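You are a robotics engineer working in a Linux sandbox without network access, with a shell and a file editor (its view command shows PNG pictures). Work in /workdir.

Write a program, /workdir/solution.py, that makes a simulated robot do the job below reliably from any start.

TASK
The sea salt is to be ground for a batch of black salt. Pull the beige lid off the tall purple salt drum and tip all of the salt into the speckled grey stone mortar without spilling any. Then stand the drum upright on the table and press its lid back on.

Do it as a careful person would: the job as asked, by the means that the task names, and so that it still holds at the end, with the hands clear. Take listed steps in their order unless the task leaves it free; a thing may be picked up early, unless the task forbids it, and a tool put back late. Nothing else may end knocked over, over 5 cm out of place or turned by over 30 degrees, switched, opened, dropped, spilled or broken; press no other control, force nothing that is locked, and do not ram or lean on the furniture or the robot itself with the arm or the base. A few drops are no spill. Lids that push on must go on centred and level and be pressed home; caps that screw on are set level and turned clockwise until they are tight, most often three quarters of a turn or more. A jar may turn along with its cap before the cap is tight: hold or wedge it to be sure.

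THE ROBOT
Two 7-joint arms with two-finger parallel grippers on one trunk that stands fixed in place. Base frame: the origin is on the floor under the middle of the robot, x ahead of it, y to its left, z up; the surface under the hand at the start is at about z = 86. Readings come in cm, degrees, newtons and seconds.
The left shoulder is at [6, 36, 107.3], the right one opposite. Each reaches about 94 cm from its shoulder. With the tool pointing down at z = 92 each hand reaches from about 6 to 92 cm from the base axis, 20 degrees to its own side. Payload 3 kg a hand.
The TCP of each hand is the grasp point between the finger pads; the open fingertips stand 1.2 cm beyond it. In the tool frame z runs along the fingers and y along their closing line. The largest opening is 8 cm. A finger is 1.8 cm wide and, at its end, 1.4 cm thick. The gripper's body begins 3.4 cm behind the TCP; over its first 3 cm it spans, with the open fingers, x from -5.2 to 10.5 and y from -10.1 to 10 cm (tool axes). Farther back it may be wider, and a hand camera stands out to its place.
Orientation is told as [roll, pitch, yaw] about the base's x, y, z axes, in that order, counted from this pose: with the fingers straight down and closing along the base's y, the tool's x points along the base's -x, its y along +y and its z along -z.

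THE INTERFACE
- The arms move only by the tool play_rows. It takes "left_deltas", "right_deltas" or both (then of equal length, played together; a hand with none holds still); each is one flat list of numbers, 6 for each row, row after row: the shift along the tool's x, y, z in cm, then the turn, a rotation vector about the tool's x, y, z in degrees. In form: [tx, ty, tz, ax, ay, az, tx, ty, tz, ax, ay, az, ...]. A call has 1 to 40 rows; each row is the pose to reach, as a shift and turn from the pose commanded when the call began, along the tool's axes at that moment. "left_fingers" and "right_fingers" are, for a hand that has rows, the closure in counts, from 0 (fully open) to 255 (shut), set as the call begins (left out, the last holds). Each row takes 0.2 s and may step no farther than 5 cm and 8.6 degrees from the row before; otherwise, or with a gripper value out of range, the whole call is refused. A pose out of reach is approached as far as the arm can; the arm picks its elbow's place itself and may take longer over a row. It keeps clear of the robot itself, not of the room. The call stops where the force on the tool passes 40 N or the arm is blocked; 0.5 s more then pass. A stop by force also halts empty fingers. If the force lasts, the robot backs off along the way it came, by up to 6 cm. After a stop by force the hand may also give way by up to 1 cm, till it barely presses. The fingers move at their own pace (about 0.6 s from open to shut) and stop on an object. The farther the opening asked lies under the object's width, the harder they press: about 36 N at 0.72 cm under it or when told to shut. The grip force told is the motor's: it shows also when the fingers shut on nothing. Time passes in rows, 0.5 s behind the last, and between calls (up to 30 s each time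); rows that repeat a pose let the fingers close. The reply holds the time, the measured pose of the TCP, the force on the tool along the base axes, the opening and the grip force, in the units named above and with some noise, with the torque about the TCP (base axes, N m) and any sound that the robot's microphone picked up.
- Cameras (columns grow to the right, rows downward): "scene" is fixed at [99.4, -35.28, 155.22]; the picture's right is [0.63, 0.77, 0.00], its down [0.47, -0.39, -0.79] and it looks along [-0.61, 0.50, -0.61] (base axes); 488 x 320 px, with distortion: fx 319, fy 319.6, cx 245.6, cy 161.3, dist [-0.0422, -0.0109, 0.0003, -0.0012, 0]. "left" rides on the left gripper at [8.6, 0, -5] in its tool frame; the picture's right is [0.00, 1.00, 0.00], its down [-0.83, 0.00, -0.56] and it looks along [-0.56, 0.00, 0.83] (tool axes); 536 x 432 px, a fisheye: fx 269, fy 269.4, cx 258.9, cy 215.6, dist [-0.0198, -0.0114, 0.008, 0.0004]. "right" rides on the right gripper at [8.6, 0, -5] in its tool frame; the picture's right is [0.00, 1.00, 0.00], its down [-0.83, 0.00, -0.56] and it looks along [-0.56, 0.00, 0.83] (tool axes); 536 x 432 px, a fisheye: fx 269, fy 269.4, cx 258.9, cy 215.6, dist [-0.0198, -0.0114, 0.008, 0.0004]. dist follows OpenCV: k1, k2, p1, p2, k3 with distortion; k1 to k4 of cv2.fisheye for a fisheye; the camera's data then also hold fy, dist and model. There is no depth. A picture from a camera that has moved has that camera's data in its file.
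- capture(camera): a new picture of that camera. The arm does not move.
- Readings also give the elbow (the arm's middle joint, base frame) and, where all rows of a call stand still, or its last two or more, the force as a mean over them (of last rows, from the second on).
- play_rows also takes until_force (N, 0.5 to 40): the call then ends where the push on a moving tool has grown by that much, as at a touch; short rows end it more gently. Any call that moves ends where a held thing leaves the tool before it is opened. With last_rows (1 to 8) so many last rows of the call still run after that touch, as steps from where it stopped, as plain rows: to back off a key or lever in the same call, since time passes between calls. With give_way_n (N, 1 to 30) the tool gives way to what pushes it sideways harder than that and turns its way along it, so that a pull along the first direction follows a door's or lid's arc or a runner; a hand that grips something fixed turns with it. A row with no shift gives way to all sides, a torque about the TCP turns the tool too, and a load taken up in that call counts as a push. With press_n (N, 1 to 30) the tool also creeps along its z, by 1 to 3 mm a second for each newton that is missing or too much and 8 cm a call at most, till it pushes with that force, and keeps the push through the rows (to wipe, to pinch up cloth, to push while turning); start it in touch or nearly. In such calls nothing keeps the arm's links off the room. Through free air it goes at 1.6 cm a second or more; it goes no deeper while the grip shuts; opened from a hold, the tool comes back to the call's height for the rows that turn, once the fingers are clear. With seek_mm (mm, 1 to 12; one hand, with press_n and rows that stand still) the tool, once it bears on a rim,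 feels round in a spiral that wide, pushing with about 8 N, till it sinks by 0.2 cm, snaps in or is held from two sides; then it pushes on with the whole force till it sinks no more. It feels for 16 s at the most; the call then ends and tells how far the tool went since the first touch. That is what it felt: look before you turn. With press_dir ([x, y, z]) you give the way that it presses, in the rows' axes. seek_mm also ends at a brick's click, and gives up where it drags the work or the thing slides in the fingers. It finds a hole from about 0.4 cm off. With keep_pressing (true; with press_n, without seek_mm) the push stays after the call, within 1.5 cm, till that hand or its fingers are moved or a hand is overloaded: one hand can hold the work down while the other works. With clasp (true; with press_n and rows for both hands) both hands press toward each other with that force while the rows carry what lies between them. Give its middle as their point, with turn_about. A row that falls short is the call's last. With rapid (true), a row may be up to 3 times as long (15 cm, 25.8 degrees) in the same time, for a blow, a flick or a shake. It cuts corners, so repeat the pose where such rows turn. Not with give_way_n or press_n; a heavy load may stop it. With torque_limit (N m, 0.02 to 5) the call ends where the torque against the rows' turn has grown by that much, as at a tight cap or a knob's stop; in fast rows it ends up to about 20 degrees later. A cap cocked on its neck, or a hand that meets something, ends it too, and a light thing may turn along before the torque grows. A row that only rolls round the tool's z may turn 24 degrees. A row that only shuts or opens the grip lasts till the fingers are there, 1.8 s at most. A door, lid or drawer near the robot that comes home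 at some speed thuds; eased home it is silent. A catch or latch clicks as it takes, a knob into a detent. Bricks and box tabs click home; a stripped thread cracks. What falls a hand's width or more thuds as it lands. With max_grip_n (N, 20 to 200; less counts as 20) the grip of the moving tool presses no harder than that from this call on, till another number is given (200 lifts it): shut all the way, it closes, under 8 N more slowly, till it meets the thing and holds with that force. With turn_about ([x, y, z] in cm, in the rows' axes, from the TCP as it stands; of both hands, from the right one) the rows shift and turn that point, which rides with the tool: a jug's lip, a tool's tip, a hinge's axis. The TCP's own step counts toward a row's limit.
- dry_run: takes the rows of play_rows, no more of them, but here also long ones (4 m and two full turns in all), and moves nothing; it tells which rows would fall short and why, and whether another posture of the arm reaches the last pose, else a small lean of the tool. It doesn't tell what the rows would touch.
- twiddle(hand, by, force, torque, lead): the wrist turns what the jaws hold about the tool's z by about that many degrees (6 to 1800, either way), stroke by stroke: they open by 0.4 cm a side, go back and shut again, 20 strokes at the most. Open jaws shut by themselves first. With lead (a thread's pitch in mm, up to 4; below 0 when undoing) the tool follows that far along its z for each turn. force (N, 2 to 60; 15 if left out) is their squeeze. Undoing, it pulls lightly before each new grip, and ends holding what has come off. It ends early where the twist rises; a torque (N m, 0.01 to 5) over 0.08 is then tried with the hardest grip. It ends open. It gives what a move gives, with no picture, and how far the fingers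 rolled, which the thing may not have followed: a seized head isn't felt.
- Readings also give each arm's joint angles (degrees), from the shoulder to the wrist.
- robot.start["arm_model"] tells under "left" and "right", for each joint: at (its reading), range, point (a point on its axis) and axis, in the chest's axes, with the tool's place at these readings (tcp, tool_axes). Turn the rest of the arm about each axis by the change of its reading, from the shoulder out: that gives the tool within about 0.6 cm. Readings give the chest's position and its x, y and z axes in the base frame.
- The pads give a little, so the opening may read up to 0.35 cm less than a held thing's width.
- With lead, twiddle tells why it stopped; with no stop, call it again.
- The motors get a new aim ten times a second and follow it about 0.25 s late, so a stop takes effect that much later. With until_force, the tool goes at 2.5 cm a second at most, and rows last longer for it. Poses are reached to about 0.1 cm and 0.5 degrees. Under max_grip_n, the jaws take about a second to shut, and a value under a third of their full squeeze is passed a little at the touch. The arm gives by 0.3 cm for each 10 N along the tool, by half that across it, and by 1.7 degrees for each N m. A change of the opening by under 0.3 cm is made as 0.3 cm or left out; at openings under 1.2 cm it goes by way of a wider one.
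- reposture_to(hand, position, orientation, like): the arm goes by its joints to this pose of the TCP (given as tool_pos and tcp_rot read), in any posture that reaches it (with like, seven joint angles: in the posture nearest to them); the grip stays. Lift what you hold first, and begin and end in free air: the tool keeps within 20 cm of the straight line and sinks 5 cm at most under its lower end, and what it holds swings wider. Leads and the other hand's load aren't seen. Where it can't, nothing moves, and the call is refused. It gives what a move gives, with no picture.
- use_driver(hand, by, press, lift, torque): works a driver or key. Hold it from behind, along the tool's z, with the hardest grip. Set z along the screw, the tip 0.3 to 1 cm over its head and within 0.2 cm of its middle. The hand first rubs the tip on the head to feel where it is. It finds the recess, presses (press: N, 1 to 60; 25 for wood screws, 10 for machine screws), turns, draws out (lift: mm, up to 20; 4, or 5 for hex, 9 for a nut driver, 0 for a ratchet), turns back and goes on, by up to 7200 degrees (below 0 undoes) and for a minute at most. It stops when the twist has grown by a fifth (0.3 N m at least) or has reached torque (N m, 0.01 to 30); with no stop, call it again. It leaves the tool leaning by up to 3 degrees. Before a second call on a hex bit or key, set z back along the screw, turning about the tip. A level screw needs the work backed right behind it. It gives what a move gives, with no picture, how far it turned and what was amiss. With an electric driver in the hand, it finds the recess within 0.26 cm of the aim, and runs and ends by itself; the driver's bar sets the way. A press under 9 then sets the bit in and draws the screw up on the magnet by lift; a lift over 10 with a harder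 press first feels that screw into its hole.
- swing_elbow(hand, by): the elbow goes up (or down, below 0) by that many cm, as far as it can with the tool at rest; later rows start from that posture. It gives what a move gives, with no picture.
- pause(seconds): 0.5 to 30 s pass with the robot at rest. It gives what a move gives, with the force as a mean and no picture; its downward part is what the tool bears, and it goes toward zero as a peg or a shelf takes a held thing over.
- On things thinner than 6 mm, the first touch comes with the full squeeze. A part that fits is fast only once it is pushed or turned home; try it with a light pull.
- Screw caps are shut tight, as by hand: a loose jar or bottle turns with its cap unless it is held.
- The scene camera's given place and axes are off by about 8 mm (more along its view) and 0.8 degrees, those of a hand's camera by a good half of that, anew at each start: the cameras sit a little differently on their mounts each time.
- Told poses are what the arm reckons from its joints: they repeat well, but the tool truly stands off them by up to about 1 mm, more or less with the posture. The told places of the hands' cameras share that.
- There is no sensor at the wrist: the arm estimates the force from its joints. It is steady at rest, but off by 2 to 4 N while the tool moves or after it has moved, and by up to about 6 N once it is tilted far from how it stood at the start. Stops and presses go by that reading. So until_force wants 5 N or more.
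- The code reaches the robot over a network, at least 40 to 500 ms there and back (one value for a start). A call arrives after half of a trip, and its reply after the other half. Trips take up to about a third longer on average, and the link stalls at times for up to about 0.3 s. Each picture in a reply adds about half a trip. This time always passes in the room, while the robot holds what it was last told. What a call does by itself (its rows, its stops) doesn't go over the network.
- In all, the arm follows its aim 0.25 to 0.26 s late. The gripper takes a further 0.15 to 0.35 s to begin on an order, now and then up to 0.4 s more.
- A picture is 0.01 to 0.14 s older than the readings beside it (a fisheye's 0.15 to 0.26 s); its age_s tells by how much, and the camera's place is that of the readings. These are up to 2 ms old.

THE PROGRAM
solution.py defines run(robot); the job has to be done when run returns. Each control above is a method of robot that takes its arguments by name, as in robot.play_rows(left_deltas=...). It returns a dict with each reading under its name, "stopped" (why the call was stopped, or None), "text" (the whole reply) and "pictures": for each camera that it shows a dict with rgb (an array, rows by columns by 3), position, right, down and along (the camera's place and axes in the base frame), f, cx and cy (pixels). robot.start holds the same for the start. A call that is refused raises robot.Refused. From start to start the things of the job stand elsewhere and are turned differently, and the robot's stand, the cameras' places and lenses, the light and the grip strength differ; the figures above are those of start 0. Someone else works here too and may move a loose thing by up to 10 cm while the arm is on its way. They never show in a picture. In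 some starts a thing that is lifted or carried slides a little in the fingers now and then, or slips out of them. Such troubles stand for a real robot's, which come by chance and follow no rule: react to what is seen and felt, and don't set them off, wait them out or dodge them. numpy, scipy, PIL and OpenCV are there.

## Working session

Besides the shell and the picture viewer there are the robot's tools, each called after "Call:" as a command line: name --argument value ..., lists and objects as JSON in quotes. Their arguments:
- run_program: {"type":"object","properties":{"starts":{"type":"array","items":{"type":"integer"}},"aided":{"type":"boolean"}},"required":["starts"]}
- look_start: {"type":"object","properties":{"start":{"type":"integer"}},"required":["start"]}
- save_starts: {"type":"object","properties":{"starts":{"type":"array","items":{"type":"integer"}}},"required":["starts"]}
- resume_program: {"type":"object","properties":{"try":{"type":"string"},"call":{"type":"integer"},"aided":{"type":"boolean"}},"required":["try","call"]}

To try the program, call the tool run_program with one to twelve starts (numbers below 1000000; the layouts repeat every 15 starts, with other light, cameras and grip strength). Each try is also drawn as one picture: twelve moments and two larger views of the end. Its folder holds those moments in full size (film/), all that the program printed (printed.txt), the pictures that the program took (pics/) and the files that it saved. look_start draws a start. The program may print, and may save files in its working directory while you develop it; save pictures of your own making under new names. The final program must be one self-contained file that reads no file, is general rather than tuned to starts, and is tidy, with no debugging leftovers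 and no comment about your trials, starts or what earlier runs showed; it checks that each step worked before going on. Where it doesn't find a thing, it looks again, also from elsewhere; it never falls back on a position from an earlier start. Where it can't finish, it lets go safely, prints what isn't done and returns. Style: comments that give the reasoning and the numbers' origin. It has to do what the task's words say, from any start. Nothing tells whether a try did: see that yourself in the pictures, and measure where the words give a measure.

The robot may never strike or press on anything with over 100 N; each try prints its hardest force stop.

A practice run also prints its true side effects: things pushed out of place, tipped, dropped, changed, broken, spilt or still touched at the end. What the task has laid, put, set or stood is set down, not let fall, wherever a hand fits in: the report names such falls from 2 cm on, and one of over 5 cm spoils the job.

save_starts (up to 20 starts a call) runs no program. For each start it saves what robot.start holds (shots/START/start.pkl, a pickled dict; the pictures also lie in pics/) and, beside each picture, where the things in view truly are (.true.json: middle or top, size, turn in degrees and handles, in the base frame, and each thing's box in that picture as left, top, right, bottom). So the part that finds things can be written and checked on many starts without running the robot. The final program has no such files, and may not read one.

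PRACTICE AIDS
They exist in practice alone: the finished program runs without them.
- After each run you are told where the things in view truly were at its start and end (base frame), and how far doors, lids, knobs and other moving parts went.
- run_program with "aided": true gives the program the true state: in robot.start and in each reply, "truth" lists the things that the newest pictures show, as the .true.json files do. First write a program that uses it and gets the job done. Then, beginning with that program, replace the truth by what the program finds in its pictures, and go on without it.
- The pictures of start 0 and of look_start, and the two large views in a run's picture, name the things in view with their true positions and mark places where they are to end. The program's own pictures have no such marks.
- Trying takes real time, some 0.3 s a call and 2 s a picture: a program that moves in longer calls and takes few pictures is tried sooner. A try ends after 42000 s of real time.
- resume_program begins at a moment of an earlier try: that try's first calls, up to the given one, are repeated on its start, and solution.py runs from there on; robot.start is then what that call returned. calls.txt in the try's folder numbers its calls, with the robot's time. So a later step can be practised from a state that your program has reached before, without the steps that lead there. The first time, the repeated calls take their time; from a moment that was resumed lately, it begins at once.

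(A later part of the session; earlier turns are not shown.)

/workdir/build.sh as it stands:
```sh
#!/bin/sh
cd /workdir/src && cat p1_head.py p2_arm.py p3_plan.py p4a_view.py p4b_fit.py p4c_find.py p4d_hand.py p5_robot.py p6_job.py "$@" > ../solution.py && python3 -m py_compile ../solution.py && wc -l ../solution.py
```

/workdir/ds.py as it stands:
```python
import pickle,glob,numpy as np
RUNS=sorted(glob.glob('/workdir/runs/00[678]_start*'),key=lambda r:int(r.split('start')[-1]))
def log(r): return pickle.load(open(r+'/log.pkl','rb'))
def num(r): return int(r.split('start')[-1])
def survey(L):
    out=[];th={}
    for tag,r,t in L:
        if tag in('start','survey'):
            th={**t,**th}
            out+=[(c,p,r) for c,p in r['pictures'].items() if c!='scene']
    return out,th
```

```bash
cd /workdir && cat src/p6_job.py
```

```text
# ---------------------------------------------------------------------------- the job

# Places, headings and dips from which the hands' cameras see the table from four sides.
# Each hand rests at its first, out of the other's way and with the table in view.
LOOKOUTS = {"left": (((64, 24, 124), -65, 55), ((83, 27, 119), -60, 42)),
            "right": (((48, -26, 126), 55, 30), ((62, -10, 126), 90, 55))}
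# Each new round of the job looks from somewhat else.
LOOKOUT_SHIFTS = ((0, 0, 0), (4, 6, 2), (-4, -5, -2), (3, -6, 3), (-3, 5, 0))
# Where to try setting a thing down: at its place, then ever farther round it.
SPARE_PLACES = [np.zeros(3)] + [distance * level(angle) for distance in (8, 14, 20) for angle in range(0, 360, 45)]

CLEAR = 0.33       # outlines that are there have a clearness of 0.5 or more, others about 0.2
IN_PLACE = 1.2     # three times the error of a place seen from the lookouts
TOUCH = 10.0       # well over the 2 to 6 N by which the force is told wrongly
SOFT_TOUCH = 6.0
MOST_POURS = 3


def apart(a, b):
    return np.linalg.norm(a[:2] - b[:2])


class Job:
    """The steps of the job, and what is known of the things so far."""

    def __init__(self, robot):
        self.body = Body(robot)
        self.mounts = {hand: np.zeros(6) for hand in HANDS}
        self.table_views, self.first_views = [], [self.view(hand, robot.start["pictures"][hand]) for hand in HANDS]
        self.clutter = np.zeros((len(MAP_X), len(MAP_Y), 1)) + MAP_Z - TABLE_Z - TALLEST
        self.table = self.drum = self.mortar = self.station = None
        self.rests = {}                         # the postures at the first lookouts
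        self.ways_out = {hand: [] for hand in HANDS}        # by which each hand gets clear once it has let go
        self.holder = self.grip = None          # the hand that has the drum, and how it sits there
        self.landing = self.tipping = None      # while it is in the air: where it is to stand, and its pour
        self.lid_grip = self.lid_heading = None         # while the right hand has the lid
        self.lid_way = []                       # by which that has left the drum
        self.lid_on, self.shut, self.emptied, self.pours = True, True, False, 0

    # ------------------------------------------------------------------------ seeing

    def view(self, hand, picture):
        balls = np.vstack([arm_as_obstacle(arm, self.body.joints(arm)) for arm in HANDS])
        return View(hand, picture, balls, self.mounts[hand])

    def look(self, hand):
        return self.view(hand, self.body.picture(hand))

    def survey(self, shift):
        """Finds the drum and the mortar, and maps what else stands on the table; gives the views."""
        self.drum = self.mortar = self.station = None
        views, self.first_views = self.first_views, []
        for hand, number in (("right", 0), ("left", 1), ("left", 0), ("right", 1)):
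            place, heading, dip = LOOKOUTS[hand][number]
            self.swing_to(hand, Pose(np.add(place, shift), aim(heading, dip)))
            views.append(self.look(hand))
            if number == 0:
                self.rests[hand] = self.body.joints(hand)
        self.swing("right", self.rests["right"])
        self.table_views += views
        calibrate(self.table_views, self.mounts)
        drum = locate(views, drum_likeness, partial(drum_edges, lid_on=self.lid_on))
        if drum.likeness < 0.3 or drum.clearness < CLEAR:
            raise Trouble("no salt drum is seen standing on the table")
        mortar = locate(views, mortar_likeness, mortar_edges)
        if mortar.likeness < 0.5 or mortar.clearness < 0.55:
            raise Trouble("no mortar is seen on the table")
        self.drum, self.mortar = drum.xy, mortar.xy
        self.lid_on = self.shut or has_lid(views, self.drum)
        drum_rings = np.vstack([arc(upright(self.drum), LID_RADIUS, height) for height in (0.0, LID_TOP)])
        self.clutter, self.table = map_table(views, [drum_rings, mortar_rings(upright(self.mortar))])
        return views

    def find_drum(self, views):
        """Corrects the standing drum's place by new pictures."""
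        drum, clear = fit(upright(self.drum), lambda pose: [edge for view in views for edge in drum_edges(view, pose, self.lid_on)],
                          shifts((1, 0, 0), (0, 1, 0)))
        if clear < CLEAR or apart(drum.p, self.drum) > IN_PLACE:
            raise Trouble("the drum doesn't stand where it stood")
        self.drum = drum.p[:2]

    def find_mortar(self, views):
        """The mortar's place by new pictures, or None; anyone may have moved it by 10 cm."""
        mortar = locate(views, mortar_likeness, mortar_edges, near=self.mortar)
        return mortar.xy if mortar.likeness > 0.4 and mortar.clearness > CLEAR else None

    def check_grip(self):
        """Measures how the drum sits in the hand, since it may have slid; gives that picture."""
        view = self.look(self.holder)
        if not self.body.holds(self.holder):
            raise Trouble("the drum has slipped out of the hand")
        grip, clear = measure_grip(view, self.body.pose(self.holder), self.grip, self.lid_on)
        if clear > CLEAR:
            self.grip = grip
        return view

    # ------------------------------------------------------------------------ getting about

    def room(self, hand=None):
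        """What is in the way, but for the drum; for one hand, the other arm is too."""
        if self.mortar is None:       # till they are found, drum and mortar may be anywhere
            room = Room(np.minimum(self.clutter, MAP_Z - TABLE_Z - LID_TOP))
        else:
            room = Room(self.clutter, [(self.mortar, MORTAR_RADIUS, MORTAR_HEIGHT)])
        if hand is None:
            return room
        return room.with_arm(other(hand), self.body.joints(other(hand)), with_lid=hand == "left" and self.lid_grip is not None)

    def legs_to(self, hand, goal):
        """A clear way to a posture, straight or by the hand's rest; None if there is none."""
        room, start = self.room(hand), self.body.joints(hand)
        room = room if self.drum is None else room.with_drum(self.drum)
        legs = plan_swing(hand, start, goal, room)
        if legs is None and hand in self.rests:
            halves = plan_swing(hand, start, self.rests[hand], room), plan_swing(hand, self.rests[hand], goal, room)
            legs = None if None in halves else halves[0] + halves[1]
        return legs

    def swing(self, hand, *goals):
        """Goes to the first of some postures to which there is a clear way."""
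        for goal in goals:
            legs = self.legs_to(hand, goal)
            if legs is not None:
                return self.body.swing(hand, legs)
        raise Trouble(f"there is no clear way for the {hand} arm")

    def swing_to(self, hand, pose):
        """The same for a pose: roomy postures near the resting or the present one come first."""
        q = postures(hand, pose)
        near = self.rests.get(hand, self.body.joints(hand))
        cost = np.linalg.norm(q - near, axis=1) + 10 * np.maximum(AMPLE_JOINT_ROOM - joint_room(q), 0)
        self.swing(hand, *q[np.argsort(cost)[:30:3]])

    def is_clear(self, hand, corners, load):
        """Whether a hand has room to take what it holds by these corners."""
        room = self.room(hand) if hand == self.holder else self.room(hand).with_drum(self.drum)
        return rate(hand, self.body.joints(hand)[None], way(self.body.commanded[hand], *corners), room, load)[0][0] > 0

    def feel_along(self, hand, *corners):
        """A move through air that was free when last seen."""
        if self.body.move(hand, *corners, until_force=TOUCH):
            raise Trouble(f"the {hand} hand met something on its way")

    def carries(self, hand):
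        return self.holder == hand and self.landing is not None or hand == "right" and self.lid_grip is not None

    def let_go(self, hand):
        """Opens the hand, unless that would drop something, and takes it up and away."""
        if self.ways_out[hand] and not self.carries(hand):
            self.body.set_fingers(hand, OPEN)
            self.holder = None if self.holder == hand else self.holder
            corners, self.ways_out[hand] = self.ways_out[hand], []
            self.body.move(hand, *corners)

    # ------------------------------------------------------------------------ the drum

    def grasp(self, hand, grip, heading, hover):
        """Takes hold of the standing drum, with a new look at each stage of the way."""
        def corners():
            return grasp_corners(holding(grip, on_table(self.drum), about_z(heading)))

        self.swing(hand, hover)
        views = [self.look(arm) for arm in HANDS]
        self.find_drum(views)
        mortar = self.find_mortar(views)        # the arm may hide it; then the way down is felt
        if mortar is not None and apart(mortar, self.mortar) > IN_PLACE:
            raise Trouble("the mortar doesn't stand where it stood")
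        self.ways_out[hand] = [corners()[0]]
        self.feel_along(hand, *corners()[:2])
        self.find_drum([self.look(hand)])
        self.ways_out[hand] = corners()[1::-1]
        self.body.move(hand, *corners()[1:], step=1.0)
        self.close_on_drum(hand, grip)

    def close_on_drum(self, hand, grip):
        self.body.set_fingers(hand, SHUT)
        if not self.body.holds(hand):
            raise Trouble("the fingers missed the drum")
        self.holder, self.grip = hand, grip

    def lift_drum(self, heading, height):
        self.landing = (self.drum, heading, height)
        self.body.move(self.holder, raised(self.body.commanded[self.holder], self.grip, height), step=1.0)
        self.check_grip()

    def lower_drum(self, xy, heading, height):
        """Lowers the drum till the table bears it; tells whether it does, or else goes up again."""
        def over(height):
            return holding(self.grip, on_table(xy, height), about_z(heading))

        hand = self.holder
        self.body.move(hand, over(height), step=2.0)
        self.check_grip()
        self.body.move(hand, over(height), over(min(height, 3.5)), until_force=TOUCH)
        for _ in range(3):        # the drum may slide on the way, and the force told may jump
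            touched = self.body.move(hand, over(-1.0), step=0.3, until_force=SOFT_TOUCH)
            self.check_grip()
            foot = held(self.body.pose(hand), self.grip).p
            if touched and foot[2] < TABLE_Z + 0.6:
                self.drum, self.landing = foot[:2], None
                self.ways_out[hand] = grasp_corners(self.body.commanded[hand])[1::-1]
                return True
        self.body.move(hand, over(height))
        return False

    def stand_drum(self):
        """Rights the drum and stands it at its place, or near by if something has been put there."""
        if self.landing is None:
            return
        hand, (xy, heading, height) = self.holder, self.landing
        if self.tipping is not None:
            tilt = np.degrees(np.arccos(np.clip(held(self.body.commanded[hand], self.tipping[0]).R[2, 2], -1, 1)))
            self.body.move(hand, *pour_way(self.tipping, tilt, 0.0), step=2.0)
            self.tipping = None
        for offset in SPARE_PLACES:
            spot = on_table(xy) + offset
            corners = [holding(self.grip, spot + lift * UP, about_z(heading)) for lift in (height, 0.0)]
            is_free = not offset.any() or inside(self.table, spot) > 6 and self.is_clear(hand, corners, drum_outline(self.grip))
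            if is_free and self.lower_drum(spot, heading, height):
                return None if self.lid_on else self.regrasp()
        raise Trouble("the drum doesn't come to stand on the table")

    def regrasp(self):
        """Lets the standing drum settle and takes it as planned, however it had slid in the hand."""
        self.body.set_fingers("left", OPEN)
        corners = grasp_corners(holding(self.station.grip, on_table(self.drum), about_z(self.station.heading)))
        self.ways_out["left"] = corners[1::-1]
        self.body.move("left", corners[2], step=0.5)
        self.close_on_drum("left", self.station.grip)

    def take_drum(self):
        """Ends with the drum in the left hand, standing where it can be opened, poured and shut."""
        stations = plan_stations(self.drum, self.mortar, self.room(), self.table)
        if not stations:
            raise Trouble("there is no place on the table from which the arms can pour")
        self.station = stations[0]
        if not np.allclose(self.station.xy, self.drum):
            fetch = plan_fetch(self.drum, stations, {hand: self.room(hand) for hand in HANDS},
                               lambda hand, q: self.legs_to(hand, q) is not None)
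            if fetch is None:
                raise Trouble("neither hand has room to take the drum")
            self.station = fetch.station
            self.grasp(fetch.hand, fetch.grip, fetch.heading, fetch.hover)
            self.lift_drum(fetch.heading, fetch.lift)
            self.feel_along(fetch.hand, *(holding(self.grip, on_table(xy, fetch.lift), about_z(heading)) for xy, heading
                                          in ((self.drum, fetch.heading), (self.station.xy, fetch.last_heading))))
            self.landing = (self.station.xy, fetch.last_heading, fetch.lift)
            self.stand_drum()
            self.let_go(fetch.hand)
            if apart(self.drum, self.station.xy) > 2.0:
                raise Trouble("the place for the drum wasn't free")
            if fetch.hand == "right":
                self.swing("right", self.rests["right"])
        self.grasp("left", self.station.grip, self.station.heading, self.station.left)

    # ------------------------------------------------------------------------ the lid

    def lid_corners(self):
        return lid_corners(lid_pose(self.drum, self.lid_heading))

    def close_on_lid(self, lid):
        self.body.set_fingers("right", SHUT)
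        if not self.body.holds("right"):
            raise Trouble("the fingers missed the lid")
        self.lid_grip, self.lid_way = in_hand(self.body.commanded["right"], Pose(lid, np.eye(3))), []

    def pull_lid(self):
        self.lid_heading = self.station.heading
        corners = self.lid_corners()
        self.swing("right", self.station.right)
        self.ways_out["right"] = [corners.away, corners.high]
        self.body.move("right", corners.high, corners.away, corners.off)
        self.ways_out["right"] = [corners.off, corners.away, corners.high]
        self.body.move("right", corners.seated, step=1.0)
        self.close_on_lid(on_table(self.drum, LID_MIDDLE))
        self.lid_on = self.shut = False
        self.body.move("right", corners.off, step=0.3)
        # Had the drum come up with its lid, the other hand would hold this move back.
        if self.body.move("right", corners.peek, step=0.5, until_force=TOUCH):
            self.lid_grip = None
            self.body.move("right", corners.off, corners.seated, step=0.3)
            raise Trouble("the lid doesn't come off")

    def peek(self):
        """Looks past the held lid into the drum, to see if salt is left; gives the drum's pose in that picture."""
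        self.body.move("right", *self.lid_way[::-1], self.lid_corners().peek)
        self.lid_way = []
        view = self.look("right")
        if not self.body.holds("right"):
            raise Trouble("the lid has slipped out of the hand")
        drum, clear = fit(upright(self.drum), partial(top_edges, view, lid_on=False), shifts(*np.diag([1.5, 1.5, 0.5])))
        if clear < CLEAR:
            raise Trouble("the drum's open mouth isn't seen")
        self.emptied = self.pours > 0 and salt_share(view, drum) < 0.01
        return drum

    def press_lid(self, drum):
        """Sets the lid on the mouth and presses till it snaps home, or with 28 N; tells whether it did."""
        R = self.lid_corners().seated.R

        def seat(height):       # drum and lid are seen by one camera, so its errors cancel
            return Pose(drum.p + (LID_MIDDLE + height) * UP - R @ self.lid_grip.p, R)

        self.body.move("right", seat(LID_PULL), seat(1.8), step=1.5)
        grip, clear = measure_lid(self.look("right"), self.body.pose("right"), self.lid_grip)
        if clear > CLEAR:         # it may have slid
            self.lid_grip = grip
        self.body.move("right", seat(1.0), step=0.5)
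        self.body.heard, unloaded = "", self.body.force("right")[2]
        for height in np.arange(0.6, -2.0, -0.15):        # each step adds 6 N at most
            self.body.move("right", seat(height), step=0.3)
            if "snap" in self.body.heard or self.body.force("right")[2] - unloaded > 28.0:
                break
        self.body.move("right", seat(0.0), step=0.3)
        return "snap" in self.body.heard

    def shut_drum(self):
        if self.lid_grip is None or self.landing is not None:
            return
        corners = self.lid_corners()
        for tries_left in (2, 1, 0):
            self.shut = self.press_lid(self.peek())
            if self.shut or not tries_left:
                break
            self.body.move("right", shifted(self.body.commanded["right"], LID_PULL * UP), step=0.3)
        self.lid_on, self.lid_grip = True, None
        self.ways_out["right"] = [corners.off, corners.away, corners.high]
        if not self.shut:
            raise Trouble("the lid doesn't snap home")

    def lay_lid_down(self):
        """Where the lid can't go back on the drum, it goes on a bare spot of the table."""
        if self.lid_grip is None:
            return
        for offset in SPARE_PLACES:
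            over = shifted(self.body.commanded["right"], offset)
            low = Pose(on_table(over.p, 2.5), over.R)
            if inside(self.table, low.p) > 6 and self.is_clear("right", [over, low], lid_outline(over.R)):
                self.feel_along("right", over, low)
                self.body.move("right", shifted(low, -2.0 * UP), step=0.3, until_force=SOFT_TOUCH)
                self.lid_grip, self.ways_out["right"] = None, [over]
                return
        raise Trouble("there is no room to lay the lid down")

    def pick_up_lid(self, views):
        raise Trouble("the lid isn't on the drum")

    # ------------------------------------------------------------------------ the salt

    def aim_pour(self, tilt):
        """Looks at the grip and the mortar once more, and aims the rest of the pour by them.

        Tells whether the drum still sits deep enough in the hand to be tipped farther.
        """
        view = self.check_grip()
        tool = self.body.pose("left")
        view.depth[outline_mask(view, tool.p + drum_outline(self.grip) @ tool.R.T, 8)] = 0
        mortar = self.find_mortar([view])
        if mortar is None:
            raise Trouble("the mortar isn't under the drum")
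        self.mortar = mortar
        tipping = (self.grip, mortar, *self.tipping[2:])
        if not self.is_clear("left", pour_way(tipping, tilt, POUR_END), drum_outline(self.grip)):
            raise Trouble("the mortar now stands where this pour can't reach it")
        self.tipping = tipping
        return depth_of(self.grip) < PADS_END - 0.15

    def pour(self):
        corners = self.lid_corners()
        number, plan = plan_wait(self.body.joints("left"), self.body.joints("right"), corners,
                                 self.grip, self.mortar, self.room(), enough=0.6)
        if plan.merit <= 0:
            raise Trouble("there is no clear way to pour")
        self.lid_way = waiting_ways(corners)[number]
        self.body.move("right", *self.lid_way)
        self.lift_drum(self.station.heading, CARRY_LIFTS[1])
        self.tipping = (self.grip, self.mortar, plan.heading, plan.skew)
        self.body.move("left", *pour_way(self.tipping, 0.0, POUR_LOOK), step=2.0)
        if not self.aim_pour(POUR_LOOK):
            return
        self.body.move("left", *pour_way(self.tipping, POUR_LOOK, POUR_SLOW, spacing=2.0), step=1.5)
        if not self.aim_pour(POUR_SLOW):
            return
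        # At 5 degrees a second the salt creeps to the lip and doesn't shoot or bounce out.
        self.body.move("left", *pour_way(self.tipping, POUR_SLOW, POUR_END, spacing=1.0), step=1.0)
        self.body.pause(1.5)
        self.pours += 1

    def may_pour(self):
        return not self.emptied and self.pours < MOST_POURS

    def empty_drum(self):
        """Pours, and stands the drum again, till its bottom is seen to be bare."""
        for _ in range(2 * MOST_POURS):
            self.peek()
            if not self.may_pour():
                return
            self.pour()
            self.stand_drum()
        raise Trouble("the drum slides too much to be poured")

    # ------------------------------------------------------------------------ rounds

    def do_round(self, shift):
        """Does what is left of the job, from a new look at the table."""
        views = self.survey(shift)
        if not self.lid_on:
            self.pick_up_lid(views)
            self.shut_drum()
            self.let_go("right")
            self.swing("right", self.rests["right"])
        if self.may_pour() or not self.shut:
            self.take_drum()
            self.pull_lid()
            self.empty_drum()
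            self.shut_drum()
            self.let_go("right")
            self.let_go("left")
        self.find_drum([self.look(hand) for hand in HANDS])

    def note_losses(self):
        """Forgets what has slipped out of a hand; the next round looks for it."""
        hand = self.holder
        if hand is not None and not self.body.holds(hand):
            now = self.body.commanded[hand]
            self.ways_out[hand] = [now] if self.tipping else grasp_corners(now)[1::-1]
            self.holder = self.landing = self.tipping = None
        if self.lid_grip is not None and not self.body.holds("right"):
            self.lid_grip, self.ways_out["right"] = None, [shifted(self.body.commanded["right"], 5.0 * UP)]

    def put_in_order(self):
        """After a trouble: stands the drum, puts the lid on or down, and takes the hands away."""
        def shut_if_held():       # else the left arm may be anywhere
            if self.holder is not None:
                self.shut_drum()

        for step in (self.stand_drum, self.stand_drum, shut_if_held, self.lay_lid_down,
                     partial(self.let_go, "right"), partial(self.let_go, "left")):
            try:
                self.note_losses()
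                step()
            except Trouble as trouble:
                print(f"Trouble: {trouble}.")


def run(robot):
    job, stands = Job(robot), False
    for shift in LOOKOUT_SHIFTS:
        try:
            job.do_round(shift)
            stands = True
            break
        except Trouble as trouble:
            print(f"Trouble: {trouble}.")
        job.put_in_order()
        if any(job.carries(hand) for hand in HANDS):
            break
    undone = [step for step, done in (("all the salt tipped into the mortar", job.emptied), ("the lid pressed home", job.shut),
                                      ("the drum seen to stand upright", stands)) if not done]
    print("Not done: " + "; ".join(undone) + "." if undone else "The salt is in the mortar, and the drum stands shut.")
```

```bash
cd /workdir && cat src/p4a_view.py src/p4b_fit.py src/p4c_find.py src/p4d_hand.py
```

```text
# ---------------------------------------------------------------------------- pictures

FAR = 200.0


def blurred(image, sigma):
    return cv2.GaussianBlur(image, (0, 0), sigma)


def ramp(value, low, high):
    return np.clip((value - low) / (high - low), 0, 1)


class View:
    """A picture of a hand's camera: its colours by kind, and where points show in it."""

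    def __init__(self, hand, picture, balls, mount):
        self.hand, self.mount = hand, mount      # mount is shared by all views of that camera
        self.told = Pose(np.array(picture["position"]),
                         np.column_stack([picture[axis] for axis in ("right", "down", "along")]))
        self.focal, self.middle = np.array([picture["f"], picture["fy"]]), np.array([picture["cx"], picture["cy"]])
        self.lens = np.r_[picture["dist"][::-1], 1.0]
        self.rgb = blurred(picture["rgb"].astype(np.float32), 0.7)
        red, green, blue = np.moveaxis(self.rgb, -1, 0)
        self.grey = self.rgb.mean(-1)
        # Green less blue is 45 to 120 on oak and lid, in the shade half of the brightness;
        # on stone it is a quarter of the brightness at most.  Only purple has less green
        # than red and blue together: by 0.07 to 0.25 of the sum, whatever the light's cast.
        self.wood = ramp((green - blue) / np.minimum(14 + 0.2 * self.grey, 42), 0.6, 1.4)
        self.purple = ramp((red + blue - 2 * green) / (3 * self.grey + 40), 0.02, 0.12)
        self.depth = self.depth_to(balls)

    @property
    def pose(self):
        return Pose(self.told.p + self.told.R @ self.mount[:3], self.told.R @ from_turn(self.mount[3:]))

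    def project(self, points):
        pose = self.pose
        seen = (points - pose.p) @ pose.R
        aside = np.linalg.norm(seen[..., :2], axis=-1, keepdims=True) + 1e-9
        angle = np.minimum(np.arctan2(aside, seen[..., 2:]), 1.4)     # the lens ends long before
        return self.middle + self.focal * seen[..., :2] / aside * angle * np.polyval(self.lens, angle ** 2)

    def at(self, image, points):
        return sample(image, self.project(points))

    def sees(self, points):
        return np.linalg.norm(points - self.told.p, axis=-1) < self.at(self.depth, points)

    def depth_to(self, balls):
        """How far each pixel sees before the robot is in the way; 0 at the lens's black edge."""
        rows, columns = self.grey.shape
        flat = (np.stack(np.meshgrid(np.arange(1.5, columns, 4), np.arange(1.5, rows, 4)), -1) - self.middle) / self.focal
        spread, angles = np.linalg.norm(flat, axis=-1, keepdims=True), np.linspace(0, 1.4, 100)
        angle = np.interp(spread, angles * np.polyval(self.lens, angles ** 2), angles)
        rays = np.concatenate([flat / spread * np.sin(angle), np.cos(angle)], -1) @ self.pose.R.T
        depth = np.where(angle[..., 0] < np.radians(60), FAR, 0.0)        # the edge is at 63 degrees
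        for centre, radius in zip(balls[:, :3] - self.pose.p, balls[:, 3]):
            touch = centre @ centre - radius ** 2
            if np.linalg.norm(centre) > radius + 2:       # not the camera itself
                along = rays @ centre
                entry = along - np.sqrt(np.abs(along ** 2 - touch))
                depth = np.where(along > np.sqrt(touch), np.minimum(depth, entry), depth)
        depth = cv2.resize(depth.astype(np.float32), (columns, rows), interpolation=cv2.INTER_NEAREST)
        return np.pad(depth[3:-3, 3:-3], 3)


def sample(image, pixels):
    """The image's values at pixels (column, row); 0 outside of it."""
    flat = pixels.reshape(-1, 2).astype(np.float32)
    block = np.resize(flat, (len(flat) // 1024 + 1, 1024, 2))       # remap wants a picture's shape
    values = cv2.remap(image, block, None, cv2.INTER_LINEAR).reshape(-1, *image.shape[2:])
    return values[:len(flat)].reshape(pixels.shape[:-1] + image.shape[2:])


def table_grid(xs, ys):
    return on_table(np.stack(np.meshgrid(xs, ys, indexing="ij"), -1))


def calibrate(views, mounts):
    """Corrects the cameras' mounts till all views show the wood's grain at the same place.

    The told places are off by about 0.5 cm and 0.5 degrees, too much to put a lid on by.
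    """
    expected = np.tile([0.35, 0.35, 0.7, 0.35, 0.35, 0.35], 2)
    bare = [cv2.erode(((view.wood > 0.5) & (view.depth == FAR)).astype(np.float32), np.ones((5, 5))) for view in views]
    for cell in (0.9,) * 4 + (0.5,) * 4 + (0.25,) * 4:        # first the staves, then the grain
        grid = table_grid(np.arange(36, 100, cell), np.arange(-35, 50, cell))
        grains, weights, slopes = [], [], np.zeros((len(views),) + grid.shape[:2] + (12,), np.float32)
        for view, mask, slope in zip(views, bare, slopes):
            pixels, camera = view.project(grid), view.pose
            weight = (sample(mask, pixels) > 0.9).astype(np.float32)

            def mean(values, sigma):
                return blurred(values * weight, sigma) / (blurred(weight, sigma) + 1e-6)

            shade = sample(np.log(blurred(view.grey, 2.5 * cell) + 10), pixels)
            grain = mean(shade, 1.0) - mean(shade, 4.0)
            grain /= np.sqrt(mean(grain ** 2, 8.0)) + 0.004
            # How the grain at each point changes as the camera shifts or turns.
            ray, along_table = grid - camera.p, np.stack(np.gradient(grain, cell), -1)
            change = np.dstack([along_table, -(along_table * ray[..., :2]).sum(-1) / ray[..., 2]])
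            first = 0 if view.hand == "left" else 6
            slope[..., first:first + 6] = -np.dstack([change @ camera.R, np.radians(np.cross(ray, change) @ camera.R)])
            grains.append(grain)
            weights.append(cv2.erode(weight, np.ones((3, 3))))
        grains, weights = np.array(grains), np.array(weights)
        share = weights / (weights.sum(0) + 1e-6)
        errors = grains - (share * grains).sum(0)
        slopes -= (share[..., None] * slopes).sum(0)
        weights /= 1 + (errors / 0.5) ** 2          # shadows and glare differ between the views
        slopes, now = slopes.reshape(-1, 12).astype(float), np.r_[mounts["left"], mounts["right"]]
        weighted = slopes.T * weights.ravel() / 20      # some 20 cells share each independent error
        step = np.linalg.solve(weighted @ slopes + np.diag(expected ** -2), -weighted @ errors.ravel() - now / expected ** 2)
        mounts["left"] += step[:6]
        mounts["right"] += step[6:]
    return np.sqrt(np.average(errors ** 2, weights=(share > 0) & (share < 0.9)))


# ---------------------------------------------------------------------------- edges

# Points in order along an edge, with the image's values higher to the left of the way as
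# the picture shows it.  In an image with colours, any change counts.
Edge = namedtuple("Edge", "view image points")


def edge_strength(edge, offsets):
    """How clear (0 to 1) the edge is at so many pixels to the left of each point; and that way."""
    pixels = edge.view.project(edge.points)
    along = np.gradient(pixels, axis=0)
    left = along[:, ::-1] * [1, -1] / (np.linalg.norm(along, axis=1, keepdims=True) + 1e-9)
    across = pixels[:, None] + left[:, None] * offsets[:, None]
    step = sample(edge.image, across + 1.2 * left[:, None]) - sample(edge.image, across - 1.2 * left[:, None])
    step = np.linalg.norm(step, axis=-1) if step.ndim == 3 else np.maximum(step, 0)
    return np.tanh(2 * step) * edge.view.sees(edge.points)[:, None], left


def clearness(edges):
    """The mean strength of what is in sight of these edges; 0 if that is under a quarter of them."""
    seen = np.concatenate([edge.view.sees(edge.points) for edge in edges])
    strength = np.concatenate([edge_strength(edge, np.linspace(-1.5, 1.5, 5))[0].max(1) for edge in edges])
    return strength[seen].mean() if seen.mean() > 0.25 else 0.0


def fit(pose, edges_of, freedoms):
    """Moves a thing till its edges lie on those in the pictures; gives the pose and their strength.

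    Each freedom is a shift and a turn, as far as the thing may be off.  All combinations
    are put to the vote of the edge points, in an ever narrower band round the edges.
    """
    freedoms, offsets = np.array(freedoms, float), np.arange(-48, 48.1, 0.5)
    ticks = np.linspace(-1, 1, 33 if len(freedoms) < 3 else 17 if len(freedoms) < 4 else 9)
    trials = np.stack(np.meshgrid(*[ticks] * len(freedoms)), -1).reshape(-1, len(freedoms))
    for band in (32.0, 16.0, 8.0, 4.0, 2.0, 1.0):
        votes, slopes = [], []
        for edge in edges_of(pose):
            strength, left = edge_strength(edge, offsets)
            nudges = freedoms[:, None, :3] + np.cross(np.radians(freedoms[:, None, 3:]), edge.points - pose.p)
            moved = edge.view.project(edge.points + 0.01 * nudges) - edge.view.project(edge.points)
            votes.append(strength)
            slopes.append((100 * moved * left).sum(-1).T)
        votes, slopes = np.vstack(votes), np.vstack(slopes)
        # Freedoms that show little in the picture get longer steps, but none beyond its range.
        sizes, ways = np.linalg.eigh(slopes.T @ slopes / len(slopes) / band ** 2 + np.eye(len(freedoms)) * (32 / band) ** 0.5)
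        steps = trials / np.sqrt(sizes) @ ways.T
        votes = ndimage.gaussian_filter1d(votes, max(2 * (ticks[1] - ticks[0]) * min(band, np.abs(slopes).max()) * 0.7, 1.0), axis=1)
        column = np.clip((steps @ slopes.T - offsets[0]) * 2, 0, len(offsets) - 1.001)
        below, rows = column.astype(int), np.arange(len(votes))
        total = (votes[rows, below] * (below + 1 - column) + votes[rows, below + 1] * (column - below)).sum(1)
        change = steps[np.argmax(total)] @ freedoms
        pose = Pose(pose.p + change[:3], from_turn(change[3:]) @ pose.R)
    return pose, clearness(edges_of(pose))


def shifts(*vectors):
    return [np.r_[vector, 0, 0, 0] for vector in vectors]


def facing(view, pose):
    """The angle round a round thing's axis at which the camera stands, and its distance from the axis."""
    x, y, _ = pose.R.T @ (view.pose.p - pose.p)
    return np.degrees(np.arctan2(y, x)), np.hypot(x, y)


def arc(pose, radius, height, first=0.0, last=352.5, count=48):
    """Points round a thing's axis; seen from above, the inside is to the left as the angle grows."""
    return pose.p + (radius * level(np.linspace(first, last, count)) + height * UP) @ pose.R.T


def upright(xy):
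    return Pose(on_table(xy), np.eye(3))


# ---------------------------------------------------------------------------- the things

def lid_edges(view, pose):
    """The lid's outline from above, round its rim's middle; it is only a little paler than the table."""
    return [Edge(view, np.log(view.rgb + 20), arc(pose, LID_RADIUS, 0.2))]


def top_edges(view, pose, lid_on):
    """The outline of the drum's lid, or its open mouth."""
    if lid_on:
        return lid_edges(view, shifted(pose, LID_MIDDLE * pose.R[:, 2]))
    return [Edge(view, view.purple, arc(pose, MOUTH_RADIUS, DRUM_HEIGHT)[::-1])]


def wall_edges(view, pose, lid_on, lowest=0.0):
    """The outline of the drum's wall: up one side, under the lid or round the mouth, and down."""
    image = (view.purple + 1 - view.wood) / 2        # the white label counts half
    angle, distance = facing(view, pose)
    half = np.degrees(np.arccos(min(DRUM_RADIUS / distance, 0.95)))
    rise = np.outer(np.linspace(lowest + 0.3, 11.5, 20), pose.R[:, 2])      # the lid hides what is higher
    foot = arc(pose, DRUM_RADIUS, 0.0, angle - half, angle + half, 16)
    lines = [foot[-1] + rise, foot[0] + rise[::-1]] + [foot] * (lowest == 0)
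    front = (angle + 0.8 * half, angle - 0.8 * half, 14)
    if lid_on:
        lines.append(arc(pose, *LID_EDGE, *front))
    if distance < 12:         # from near by the gold ring shows, and would pass for the lid's edge
        lines += [arc(pose, DRUM_RADIUS, GOLD_RING[0], *front), arc(pose, DRUM_RADIUS, GOLD_RING[1], *front)[::-1]]
    return [Edge(view, image, line) for line in lines] + ([] if lid_on else top_edges(view, pose, lid_on))


def from_above(view, pose):
    """Whether the drum's top hides most of its wall."""
    return facing(view, pose)[1] < min(6.0, 0.8 * ((view.pose.p - pose.p) @ pose.R[:, 2] - LID_TOP))


def drum_edges(view, pose, lid_on):
    return (top_edges if from_above(view, pose) else wall_edges)(view, pose, lid_on)


def mortar_rings(pose):
    return np.vstack([arc(pose, radius, height) for height, radius in MORTAR_PROFILE])


def mortar_edges(view, pose):
    points = mortar_rings(pose)
    hull = cv2.convexHull(view.project(points).astype(np.float32), clockwise=True, returnPoints=False)[:, 0]
    return [Edge(view, 1 - view.wood, points[hull])] if len(hull) > 2 else [Edge(view, view.wood, points[:3])]


def share_of(views, images, points_of):
    """The mean of the images over the points in sight (the last axis but one), in all views."""
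    total, count = 0.0, 3.0      # a few points alone prove nothing
    for view, image in zip(views, images):
        points = points_of(view)
        seen = view.sees(points)
        total, count = total + (view.at(image, points) * seen).sum(-1), count + seen.sum(-1)
    return total / count


def drum_likeness(views, spots):
    """How purple the pictures are where the near wall of a drum at each spot would be."""
    def wall(view):
        toward = view.pose.p - spots
        angles = np.degrees(np.arctan2(toward[..., 1:2], toward[..., :1])) + np.repeat([-50.0, 0, 50], 5)
        return spots[..., None, :] + DRUM_RADIUS * level(angles) + np.outer(np.tile(np.linspace(1, 11.5, 5), 3), UP)
    return share_of(views, [view.purple for view in views], wall)


def has_lid(views, xy):
    """Whether the drum's top is as bright as the table; its inside is half as bright."""
    top = on_table(xy, DRUM_HEIGHT) + np.vstack([radius * level(np.arange(0, 360, 30)) for radius in (0.8, 1.6, 2.3)])
    return share_of(views, [ramp(view.grey / np.median(view.grey[view.wood > 0.5]), 0.7, 1.0) for view in views], lambda view: top) > 0.5


def mortar_likeness(views, spots):
    """How much the pictures show speckled stone at each spot, and none round it."""
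    stones = []
    for view in views:
        # Speckles change the brightness by over 4 % nearly everywhere; iron, plastic and paper are smooth.
        shade = np.log(view.grey + 10)
        rough = cv2.medianBlur((255 * ramp(np.abs(shade - blurred(shade, 2.5)), 0, 0.1)).astype(np.uint8), 9)
        stones.append((ramp(rough / 2550, 0.01, 0.03) * (1 - view.wood) * (1 - view.purple)).astype(np.float32))
    body = np.vstack([radius * level(np.arange(0, 360, 45)) + height * UP for height, radius in ((8, 5.3), (7, 3), (3, 3))])
    round_it = 8.5 * level(np.arange(0, 360, 30)) + 7 * UP
    return (share_of(views, stones, lambda view: spots[..., None, :] + body)
            - share_of(views, [1 - view.wood for view in views], lambda view: spots[..., None, :] + round_it))


Sighting = namedtuple("Sighting", "xy likeness clearness")


def locate(views, likeness, edges_of, near=None, within=14.0):
    """The best of the likeliest spots on the table, or near a place, once its outline is fitted."""
    spots = table_grid(MAP_X, MAP_Y) if near is None else table_grid(*(np.arange(-within, within + 0.5) + v for v in near))
    score = likeness(views, spots)
    peaks = np.argwhere(score == ndimage.maximum_filter(score, 7))
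    found = []
    for peak in sorted(map(tuple, peaks), key=lambda peak: -score[peak])[:3]:
        pose, clear = fit(upright(spots[peak]), lambda pose: [edge for view in views for edge in edges_of(view, pose)],
                          shifts((2.0, 0, 0), (0, 2.0, 0)))
        found.append(Sighting(pose.p[:2], likeness(views, pose.p), clear))
    return max(found, key=lambda sighting: sighting.likeness * sighting.clearness ** 2)


def outline_mask(view, points, margin):
    mask = np.zeros(view.grey.shape, np.uint8)
    if view.sees(points).any():
        cv2.fillConvexPoly(mask, cv2.convexHull(view.project(points).round().astype(np.int32)), 1)
    return cv2.dilate(mask, np.ones((2 * margin + 1,) * 2)) > 0


def inside(rectangle, points):
    """How far points lie within the nearest side of a rectangle, as OpenCV gives one."""
    middle, size, angle = rectangle
    return (np.divide(size, 2) - np.abs((points[..., :2] - middle) @ about_z(angle)[:2, :2])).min(-1)


TALLEST = 24        # how high a thing is taken to be whose top no view shows against the table


def map_table(views, known):
    """The distance to the nearest other thing for each cell of the map, and where the table is.

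    A cell is free if any view sees wood through it.  known holds the outlines (as points)
    of the things that are kept track of by themselves; they prove nothing either way.
    """
    grid = table_grid(MAP_X, MAP_Y)
    cells = grid[:, :, None] + np.outer(np.arange(TALLEST), UP)
    free, blocked = [], []
    for view in views:
        hidden = np.any([outline_mask(view, points, 4) for points in known], axis=0)
        pixels, usable = view.project(cells), (view.depth == FAR) & ~hidden
        # Wood-coloured strips under 11 pixels (2 cm) wide are labels, or show through glass.
        # Dark staves in the shade read 0.2 to 0.5; such a pixel proves nothing either.
        wood, maybe_wood = (cv2.dilate(cv2.erode(np.uint8(view.wood > least), np.ones((11, 11))), np.ones((9, 9))) > 0
                            for least in (0.5, 0.1))
        free.append(sample((wood & usable).astype(np.float32), pixels) > 0.9)
        blocked.append(sample((~maybe_wood & usable).astype(np.float32), pixels) > 0.5)
    # The table is the rectangle round the largest patch that most views show as wood.
    votes = np.sum(free, axis=0)[..., 0] - np.sum(blocked, axis=0)[..., 0]
    patches, _ = ndimage.label(ndimage.binary_opening(votes > 0, iterations=2))
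    largest = grid[patches == 1 + np.argmax(np.bincount(patches.ravel())[1:])]
    table = cv2.minAreaRect(largest[:, :2].astype(np.float32))
    covers_table = np.zeros(cells.shape[:3], bool)
    for view, hit in zip(views, blocked):
        eye = view.pose.p
        behind = eye + (cells - eye) * (eye[2] - TABLE_Z) / (eye[2] - cells[..., 2:])
        covers_table |= hit & (inside(table, behind) > 2.0)
    # Things stand on the table: keep the columns that hide it from within 6 cm of it, up to
    # their first gap of over 4 cm.  Cells at a thing's side are easily lost, so widen by one.
    solid = (np.sum(blocked, axis=0) > 1) & ~np.any(free, axis=0)
    heights = np.zeros(grid.shape[:2])
    for k in range(TALLEST):
        heights[solid[..., k] & ((k <= 6) & covers_table[..., k] | (heights > max(k - 5, 0)))] = k + 1
    parts, _ = ndimage.label(heights > 0)
    heights = ndimage.maximum_filter(heights * np.isin(parts, parts[solid[..., 0]]), 3)
    return ndimage.distance_transform_edt(MAP_Z - TABLE_Z >= heights[..., None]) - 0.5, table


def held(tool, grip):
    """Where a thing is that sits like this in the hand."""
    return Pose(tool.p + tool.R @ grip.p, tool.R @ grip.R)


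def in_hand(tool, thing):
    return Pose(tool.R.T @ (thing.p - tool.p), tool.R.T @ thing.R)


def measure_grip(view, tool, grip, lid_on):
    """How the drum sits in the hand now, and how clear that is.

    Between flat pads it can slide along them and turn about the closing line, no more.
    """
    x, y, z = tool.R.T
    drum, freedoms = held(tool, grip), shifts(x, 0.3 * y, z)
    if from_above(view, drum):        # a circle hardly shows its tilt
        edges_of = partial(top_edges, view, lid_on=lid_on)
    else:
        edges_of = partial(wall_edges, view, lid_on=lid_on, lowest=7.0)
        freedoms.append(np.r_[np.cross(np.radians(10) * y, drum.p - tool.p), 10 * y])
    # A fit draws in from 1 cm off; along its axis the drum may have slid farther.
    drum, clear = max((fit(shifted(drum, slide * drum.R[:, 2]), edges_of, freedoms) for slide in (1, 0, -1, -2, -3)),
                      key=lambda found: found[1])
    grip = in_hand(tool, drum)
    return Pose(grip.p * [1, 0, 1], grip.R), clear       # what shows along y is the camera's error


def measure_lid(view, tool, grip):
    """The same for the lid, whose pose is that of its rim's middle."""
    freedoms = shifts(*np.diag([0.6, 0.6, 1.0]) @ about_z(heading_of(tool.R)).T) + [np.r_[0, 0, 0, 10 * tool.R[:, 1]]]
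    lid, clear = fit(held(tool, grip), partial(lid_edges, view), freedoms)
    return in_hand(tool, lid), clear


def salt_share(view, drum):
    """The share of the drum's bottom, as far as its mouth shows it, that has grains on it.

    Grains stand out from their surroundings by 15 % or so, the bare bottom's noise by 2 %.
    """
    bottom = table_grid(*[np.arange(-2.6, 2.6, 0.05)] * 2) - on_table((0, 0))
    bottom = drum.p + 0.2 * UP + bottom[np.linalg.norm(bottom, axis=-1) < 2.6]
    sight = view.pose.p - bottom
    at_mouth = bottom + sight * (DRUM_HEIGHT - 0.2) / sight[:, 2:] - drum.p
    bottom = bottom[np.linalg.norm(at_mouth[:, :2], axis=-1) < MOUTH_RADIUS - 0.3]
    around = blurred(view.grey, 2.0)
    return np.mean(view.at(np.abs(blurred(view.grey, 0.5) - around) / np.maximum(around, 30), bottom) > 0.1)
```

```bash
cd /workdir && cat lib.py c22.py fake.py; ./build.sh
```

```text
import glob as _g,os as _o
for _f in sorted(_g.glob('/workdir/src/p[1-5]*.py')): exec(compile(open(_f).read(),_f,'exec'))
from ds import *
import time,pickle,sys
np.set_printoptions(precision=2,suppress=True,linewidth=200)
def balls_of(r): return np.vstack([arm_as_obstacle(h,np.array(r[h+'_joint angles'])) for h in('left','right')])
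def mk(c,p,r,mounts): return View(c,p,balls_of(r),mounts[c])
def mounts_of(run): return pickle.load(open('/workdir/mounts.pkl','rb'))[run]
def tagged(L,tag,cam,mounts): return [(mk(cam,r['pictures'][cam],r,mounts),r,t) for g,r,t in L if g==tag and cam in r['pictures']]
def rpose(r,h): return Pose(np.array(r[h+'_tool_pos']),Rotation.from_euler('xyz',r[h+'_tcp_rot'],degrees=True).as_matrix()@TOOL_AT_REST)
def sheet(ims,cols,out='/workdir/v.png'):
    ims=[np.clip(i,0,255).astype(np.uint8) for i in ims];ims=[np.dstack([i]*3) if i.ndim==2 else i[...,::-1] for i in ims]
    while len(ims)%cols:ims.append(ims[0]*0)
    cv2.imwrite(out,np.vstack([np.hstack(ims[i:i+cols]) for i in range(0,len(ims),cols)]))
def state(run):
    L=log(run);m={'left':np.zeros(6),'right':np.zeros(6)}
    views=[mk(c,p,r,m) for g,r,t in L[:5] for c,p in r['pictures'].items() if c!='scene'];calibrate(views,m)
    D=locate(views,drum_likeness,lambda v,p:drum_edges(v,p,True)).xy;M=locate(views,mortar_likeness,mortar_edges).xy
    cl,table=map_table(views,[np.vstack([arc(upright(D),LID_RADIUS,h) for h in(0,LID_TOP)]),mortar_rings(upright(M))])
    return L,m,views,D,M,Room(cl,[(M,MORTAR_RADIUS,9)]),table
def J(r,h): return np.array(r[h+'_joint angles'])
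def why(hand,q,poses,room,load=None):
    path,ease=follow(hand,q,poses);steps=np.abs(np.diff(np.concatenate([np.asarray(q)[:,None],path],1),axis=1)).max((1,2))
    return np.c_[steps,100*ease,joint_room(path).min(1),room.gap(arm_balls(hand,path),BALL_RADII).min(1)],path
from lib import *
L,m,views,D,M,room,table=state('runs/013_start45')
S=[(mk(c,p,r,m)) for g,r,t in L[6:] if g.endswith('survey') for c,p in r['pictures'].items()]
sheet([cv2.resize(v.rgb,None,fx=.75,fy=.75) for v in S[:8]],4)
"""Kinematic stand-in: runs the real Job with the seeing replaced by truth plus noise."""
from lib import *
exec(compile(open('/workdir/src/p6_job.py').read(),'p6_job.py','exec'))
import io,contextlib
class Fake:
    class Refused(Exception): pass
    def __init__(s,w,rng):
        s.cl,s.table,s.D,s.M=w;s.rng=rng;s.q={};s.gap={'left':8.,'right':8.};s.cmd={};s.rel=None;s.holder=None;s.lid=False;s.worst=(9,'');s.room=(99,'');s.step=(0,'');s.n=0
        for h,y in(('left',rng.uniform(15,37)),('right',-rng.uniform(10,30))):
            p=Pose(np.array([rng.uniform(44,62),y,rng.uniform(122,133)]),TOOL_AT_REST);q=postures(h,p);s.q[h]=q[np.argmin(np.abs(q[:,2])+np.abs(q[:,4]))];s.cmd[h]=p
        s.drum=upright(s.D);s.start=s.reply();s.start['pictures']={'left':None,'right':None};s.moves=[]
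    def reply(s,stopped=None,text=''):
        r={'stopped':stopped,'text':text,'t':0}
        for h in HANDS:
            p=tool_pose(h,s.q[h])
            with warnings.catch_warnings():
                warnings.simplefilter('ignore');r[h+'_tcp_rot']=Rotation.from_matrix(p.R@TOOL_AT_REST).as_euler('xyz',degrees=True)
            r[h+'_tool_pos']=p.p;r[h+'_joint angles']=s.q[h];r[h+'_contact_force']=np.zeros(3);r[h+'_finger_gap']=s.gap[h]
        return r
    def check(s,h,path,swing=False):
        f=sys._getframe(2);n=[]
        while f: n.append(f.f_code.co_name);f=f.f_back
        tag=h+':'+'/'.join(x for x in n[::-1] if x not in('<module>','run','one','move','play','call','take_drum','empty_drum','do_round'))
        room=Room(s.cl,[(s.M,MORTAR_RADIUS,9)]);B=arm_balls(h,path)
        g=room.gap(B,BALL_RADII).min()
        if swing or not any(x in tag for x in('lid','peek','let_go','regrasp','lift_drum','stand_drum','pour','shut')): g=min(g,room.with_arm(other(h),s.q[other(h)],s.lid and h=='left').gap(B,BALL_RADII).min())
        else: g=min(g,1.5+room.with_arm(other(h),s.q[other(h)]).gap(B,BALL_RADII).min())
        if swing and s.holder!=h: g=min(g,room.with_drum(s.drum.p[:2]).gap(B,BALL_RADII).min())
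        if s.holder==h:
            T=tool_pose(h,path);g=min(g,room.gap(T.p[:,None]+drum_outline(s.rel)@inverse(T.R),0.,table=False).min())
        s.worst=min(s.worst,(round(g,1),tag));s.room=min(s.room,(round(joint_room(path).min()),tag))
        if not swing: s.step=max(s.step,(round(np.abs(np.diff(np.vstack([s.q[h],path]),axis=0)).max()),tag))
    def pause(s,seconds): return s.reply()
    def reposture_to(s,hand,position,orientation,like):
        p=Pose(np.array(position),Rotation.from_euler('xyz',orientation,degrees=True).as_matrix()@TOOL_AT_REST)
        q=follow(hand,(np.array(like)+s.rng.normal(0,1.5,7))[None],[p,p])[0][0,-1];s.check(hand,np.linspace(s.q[hand],q,12),True);s.q[hand]=q;s.cmd[hand]=p;s.n+=1;return s.reply()
    def play_rows(s,until_force=None,**k):
        h='left' if 'left_deltas' in k else 'right';rows=np.reshape(k[h+'_deltas'],(-1,6));b=s.cmd[h];text='';stopped=None
        d=np.diff(np.vstack([np.zeros(6),rows])[:,:3],axis=0);assert np.linalg.norm(d,axis=1).max()<=5 and len(rows)<=40
        poses=[Pose(b.p+b.R@r[:3],b.R@from_turn(r[3:])) for r in rows]
        assert max(np.linalg.norm(to_turn(x.R.T@y.R)) for x,y in zip([b]+poses,poses))<=8.6
        f=k.get(h+'_fingers')
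        if f==0:
            s.gap[h]=8.
            if s.holder==h: s.holder=None;s.drum=upright(s.drum.p)
            if h=='right': s.lid=False
        elif f:
            s.gap[h]=6.4
            if s.holder is None: s.holder=h;T=tool_pose(h,s.q[h]);s.rel=in_hand(T,Pose(s.drum.p,about_z(heading_of(T.R))))
            else: s.lid=True
        if until_force and s.holder==h:
            for i,p in enumerate(poses):
                if held(p,s.rel).p[2]<86: poses=poses[:i]+[raised(p,s.rel,0)];stopped='as was asked';break
        path=follow(h,s.q[h][None],poses)[0][0];s.check(h,path);s.q[h]=path[-1];s.cmd[h]=poses[-1]
        if s.holder==h: s.drum=held(poses[-1],s.rel)
        if h=='right' and s.lid and poses[-1].p[2]<lid_pose(s.D,0).p[2]-.1: text='heard: snap'
        return s.reply(stopped,text)
class FJob(Job):
    def view(j,h,p): return None
    def look(j,h): return None
    def noise(j,k=.15): return j.body.robot.rng.normal(0,k,2)
    def find_drum(j,views):
        d=j.body.robot.drum.p[:2]+j.noise(.12)
        if apart(d,j.drum)>IN_PLACE: raise Trouble('drum moved')
        j.drum=d
    def find_mortar(j,views): return j.body.robot.M+j.noise()
    def check_grip(j):
        j.grip=j.body.robot.rel;j.grip=Pose(j.grip.p*[1,0,1],j.grip.R)
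        class V: depth=np.zeros(1)
        return V
G=globals()
def one(w,seed,verbose=False):
    r=Fake(w,np.random.default_rng(seed))
    G.update(calibrate=lambda *a:0,map_table=lambda *a:(r.cl,r.table),outline_mask=lambda *a:0,salt_share=lambda *a:0.,
      fit=lambda p,*a:(upright(r.drum.p),1.),measure_lid=lambda v,t,g:(g,1.),has_lid=lambda *a:True,locate=lambda v,l,e,**k:Sighting((r.drum.p[:2] if l is drum_likeness else r.M)+r.rng.normal(0,.15,2),1,1),Job=FJob)
    o=io.StringIO();t=time.time()
    with contextlib.redirect_stdout(o): run(r)
    return r,o.getvalue().replace('The salt is in the mortar, and the drum stands shut.','OK').replace('\n',' '),time.time()-t
if __name__=='__main__':
    maps=pickle.load(open(sys.argv[3] if len(sys.argv)>3 else 'maps.pkl','rb'));part,disp=int(sys.argv[1]),int(sys.argv[2])
    for i,(n,(cl,table,D,M,*_)) in enumerate(maps.items()):
        if i%2!=part: continue
        rng=np.random.default_rng(n+1000*disp)
        while disp:
            d=rng.uniform(4,10)*level(rng.uniform(0,360))[:2];D2,M2=(D+d,M) if rng.random()<.6 else (D,M+d)
            if apart(D2,M2)>12 and Room(cl).gap(on_table(D2,3)[None],3.3,table=False)>1 and Room(cl).gap(on_table(M2,3)[None],6.7,table=False)>1 and inside(table,D2)>6 and inside(table,M2)>8: D,M=D2,M2;break
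        r,o,t=one((cl,table,D,M),n);print(n,D.round(),M.round(),f'{t:.0f}s',o,r.n,'|',*r.worst,'|',*r.room,'|',*r.step,flush=True)
1551 ../solution.py
```

```bash
cd /workdir && ./build.sh && grep -c "development only" solution.py; tail -5 solution.py; ls runs | tail -8
```

```text
1551 ../solution.py
0
        if any(job.carries(hand) for hand in HANDS):
            break
    undone = [step for step, done in (("all the salt tipped into the mortar", job.emptied), ("the lid pressed home", job.shut),
                                      ("the drum seen to stand upright", stands)) if not done]
    print("Not done: " + "; ".join(undone) + "." if undone else "The salt is in the mortar, and the drum stands shut.")
013_start49
013_start50
013_start51
013_start52
013_start8
014_start52
015_start52
016_start52
```

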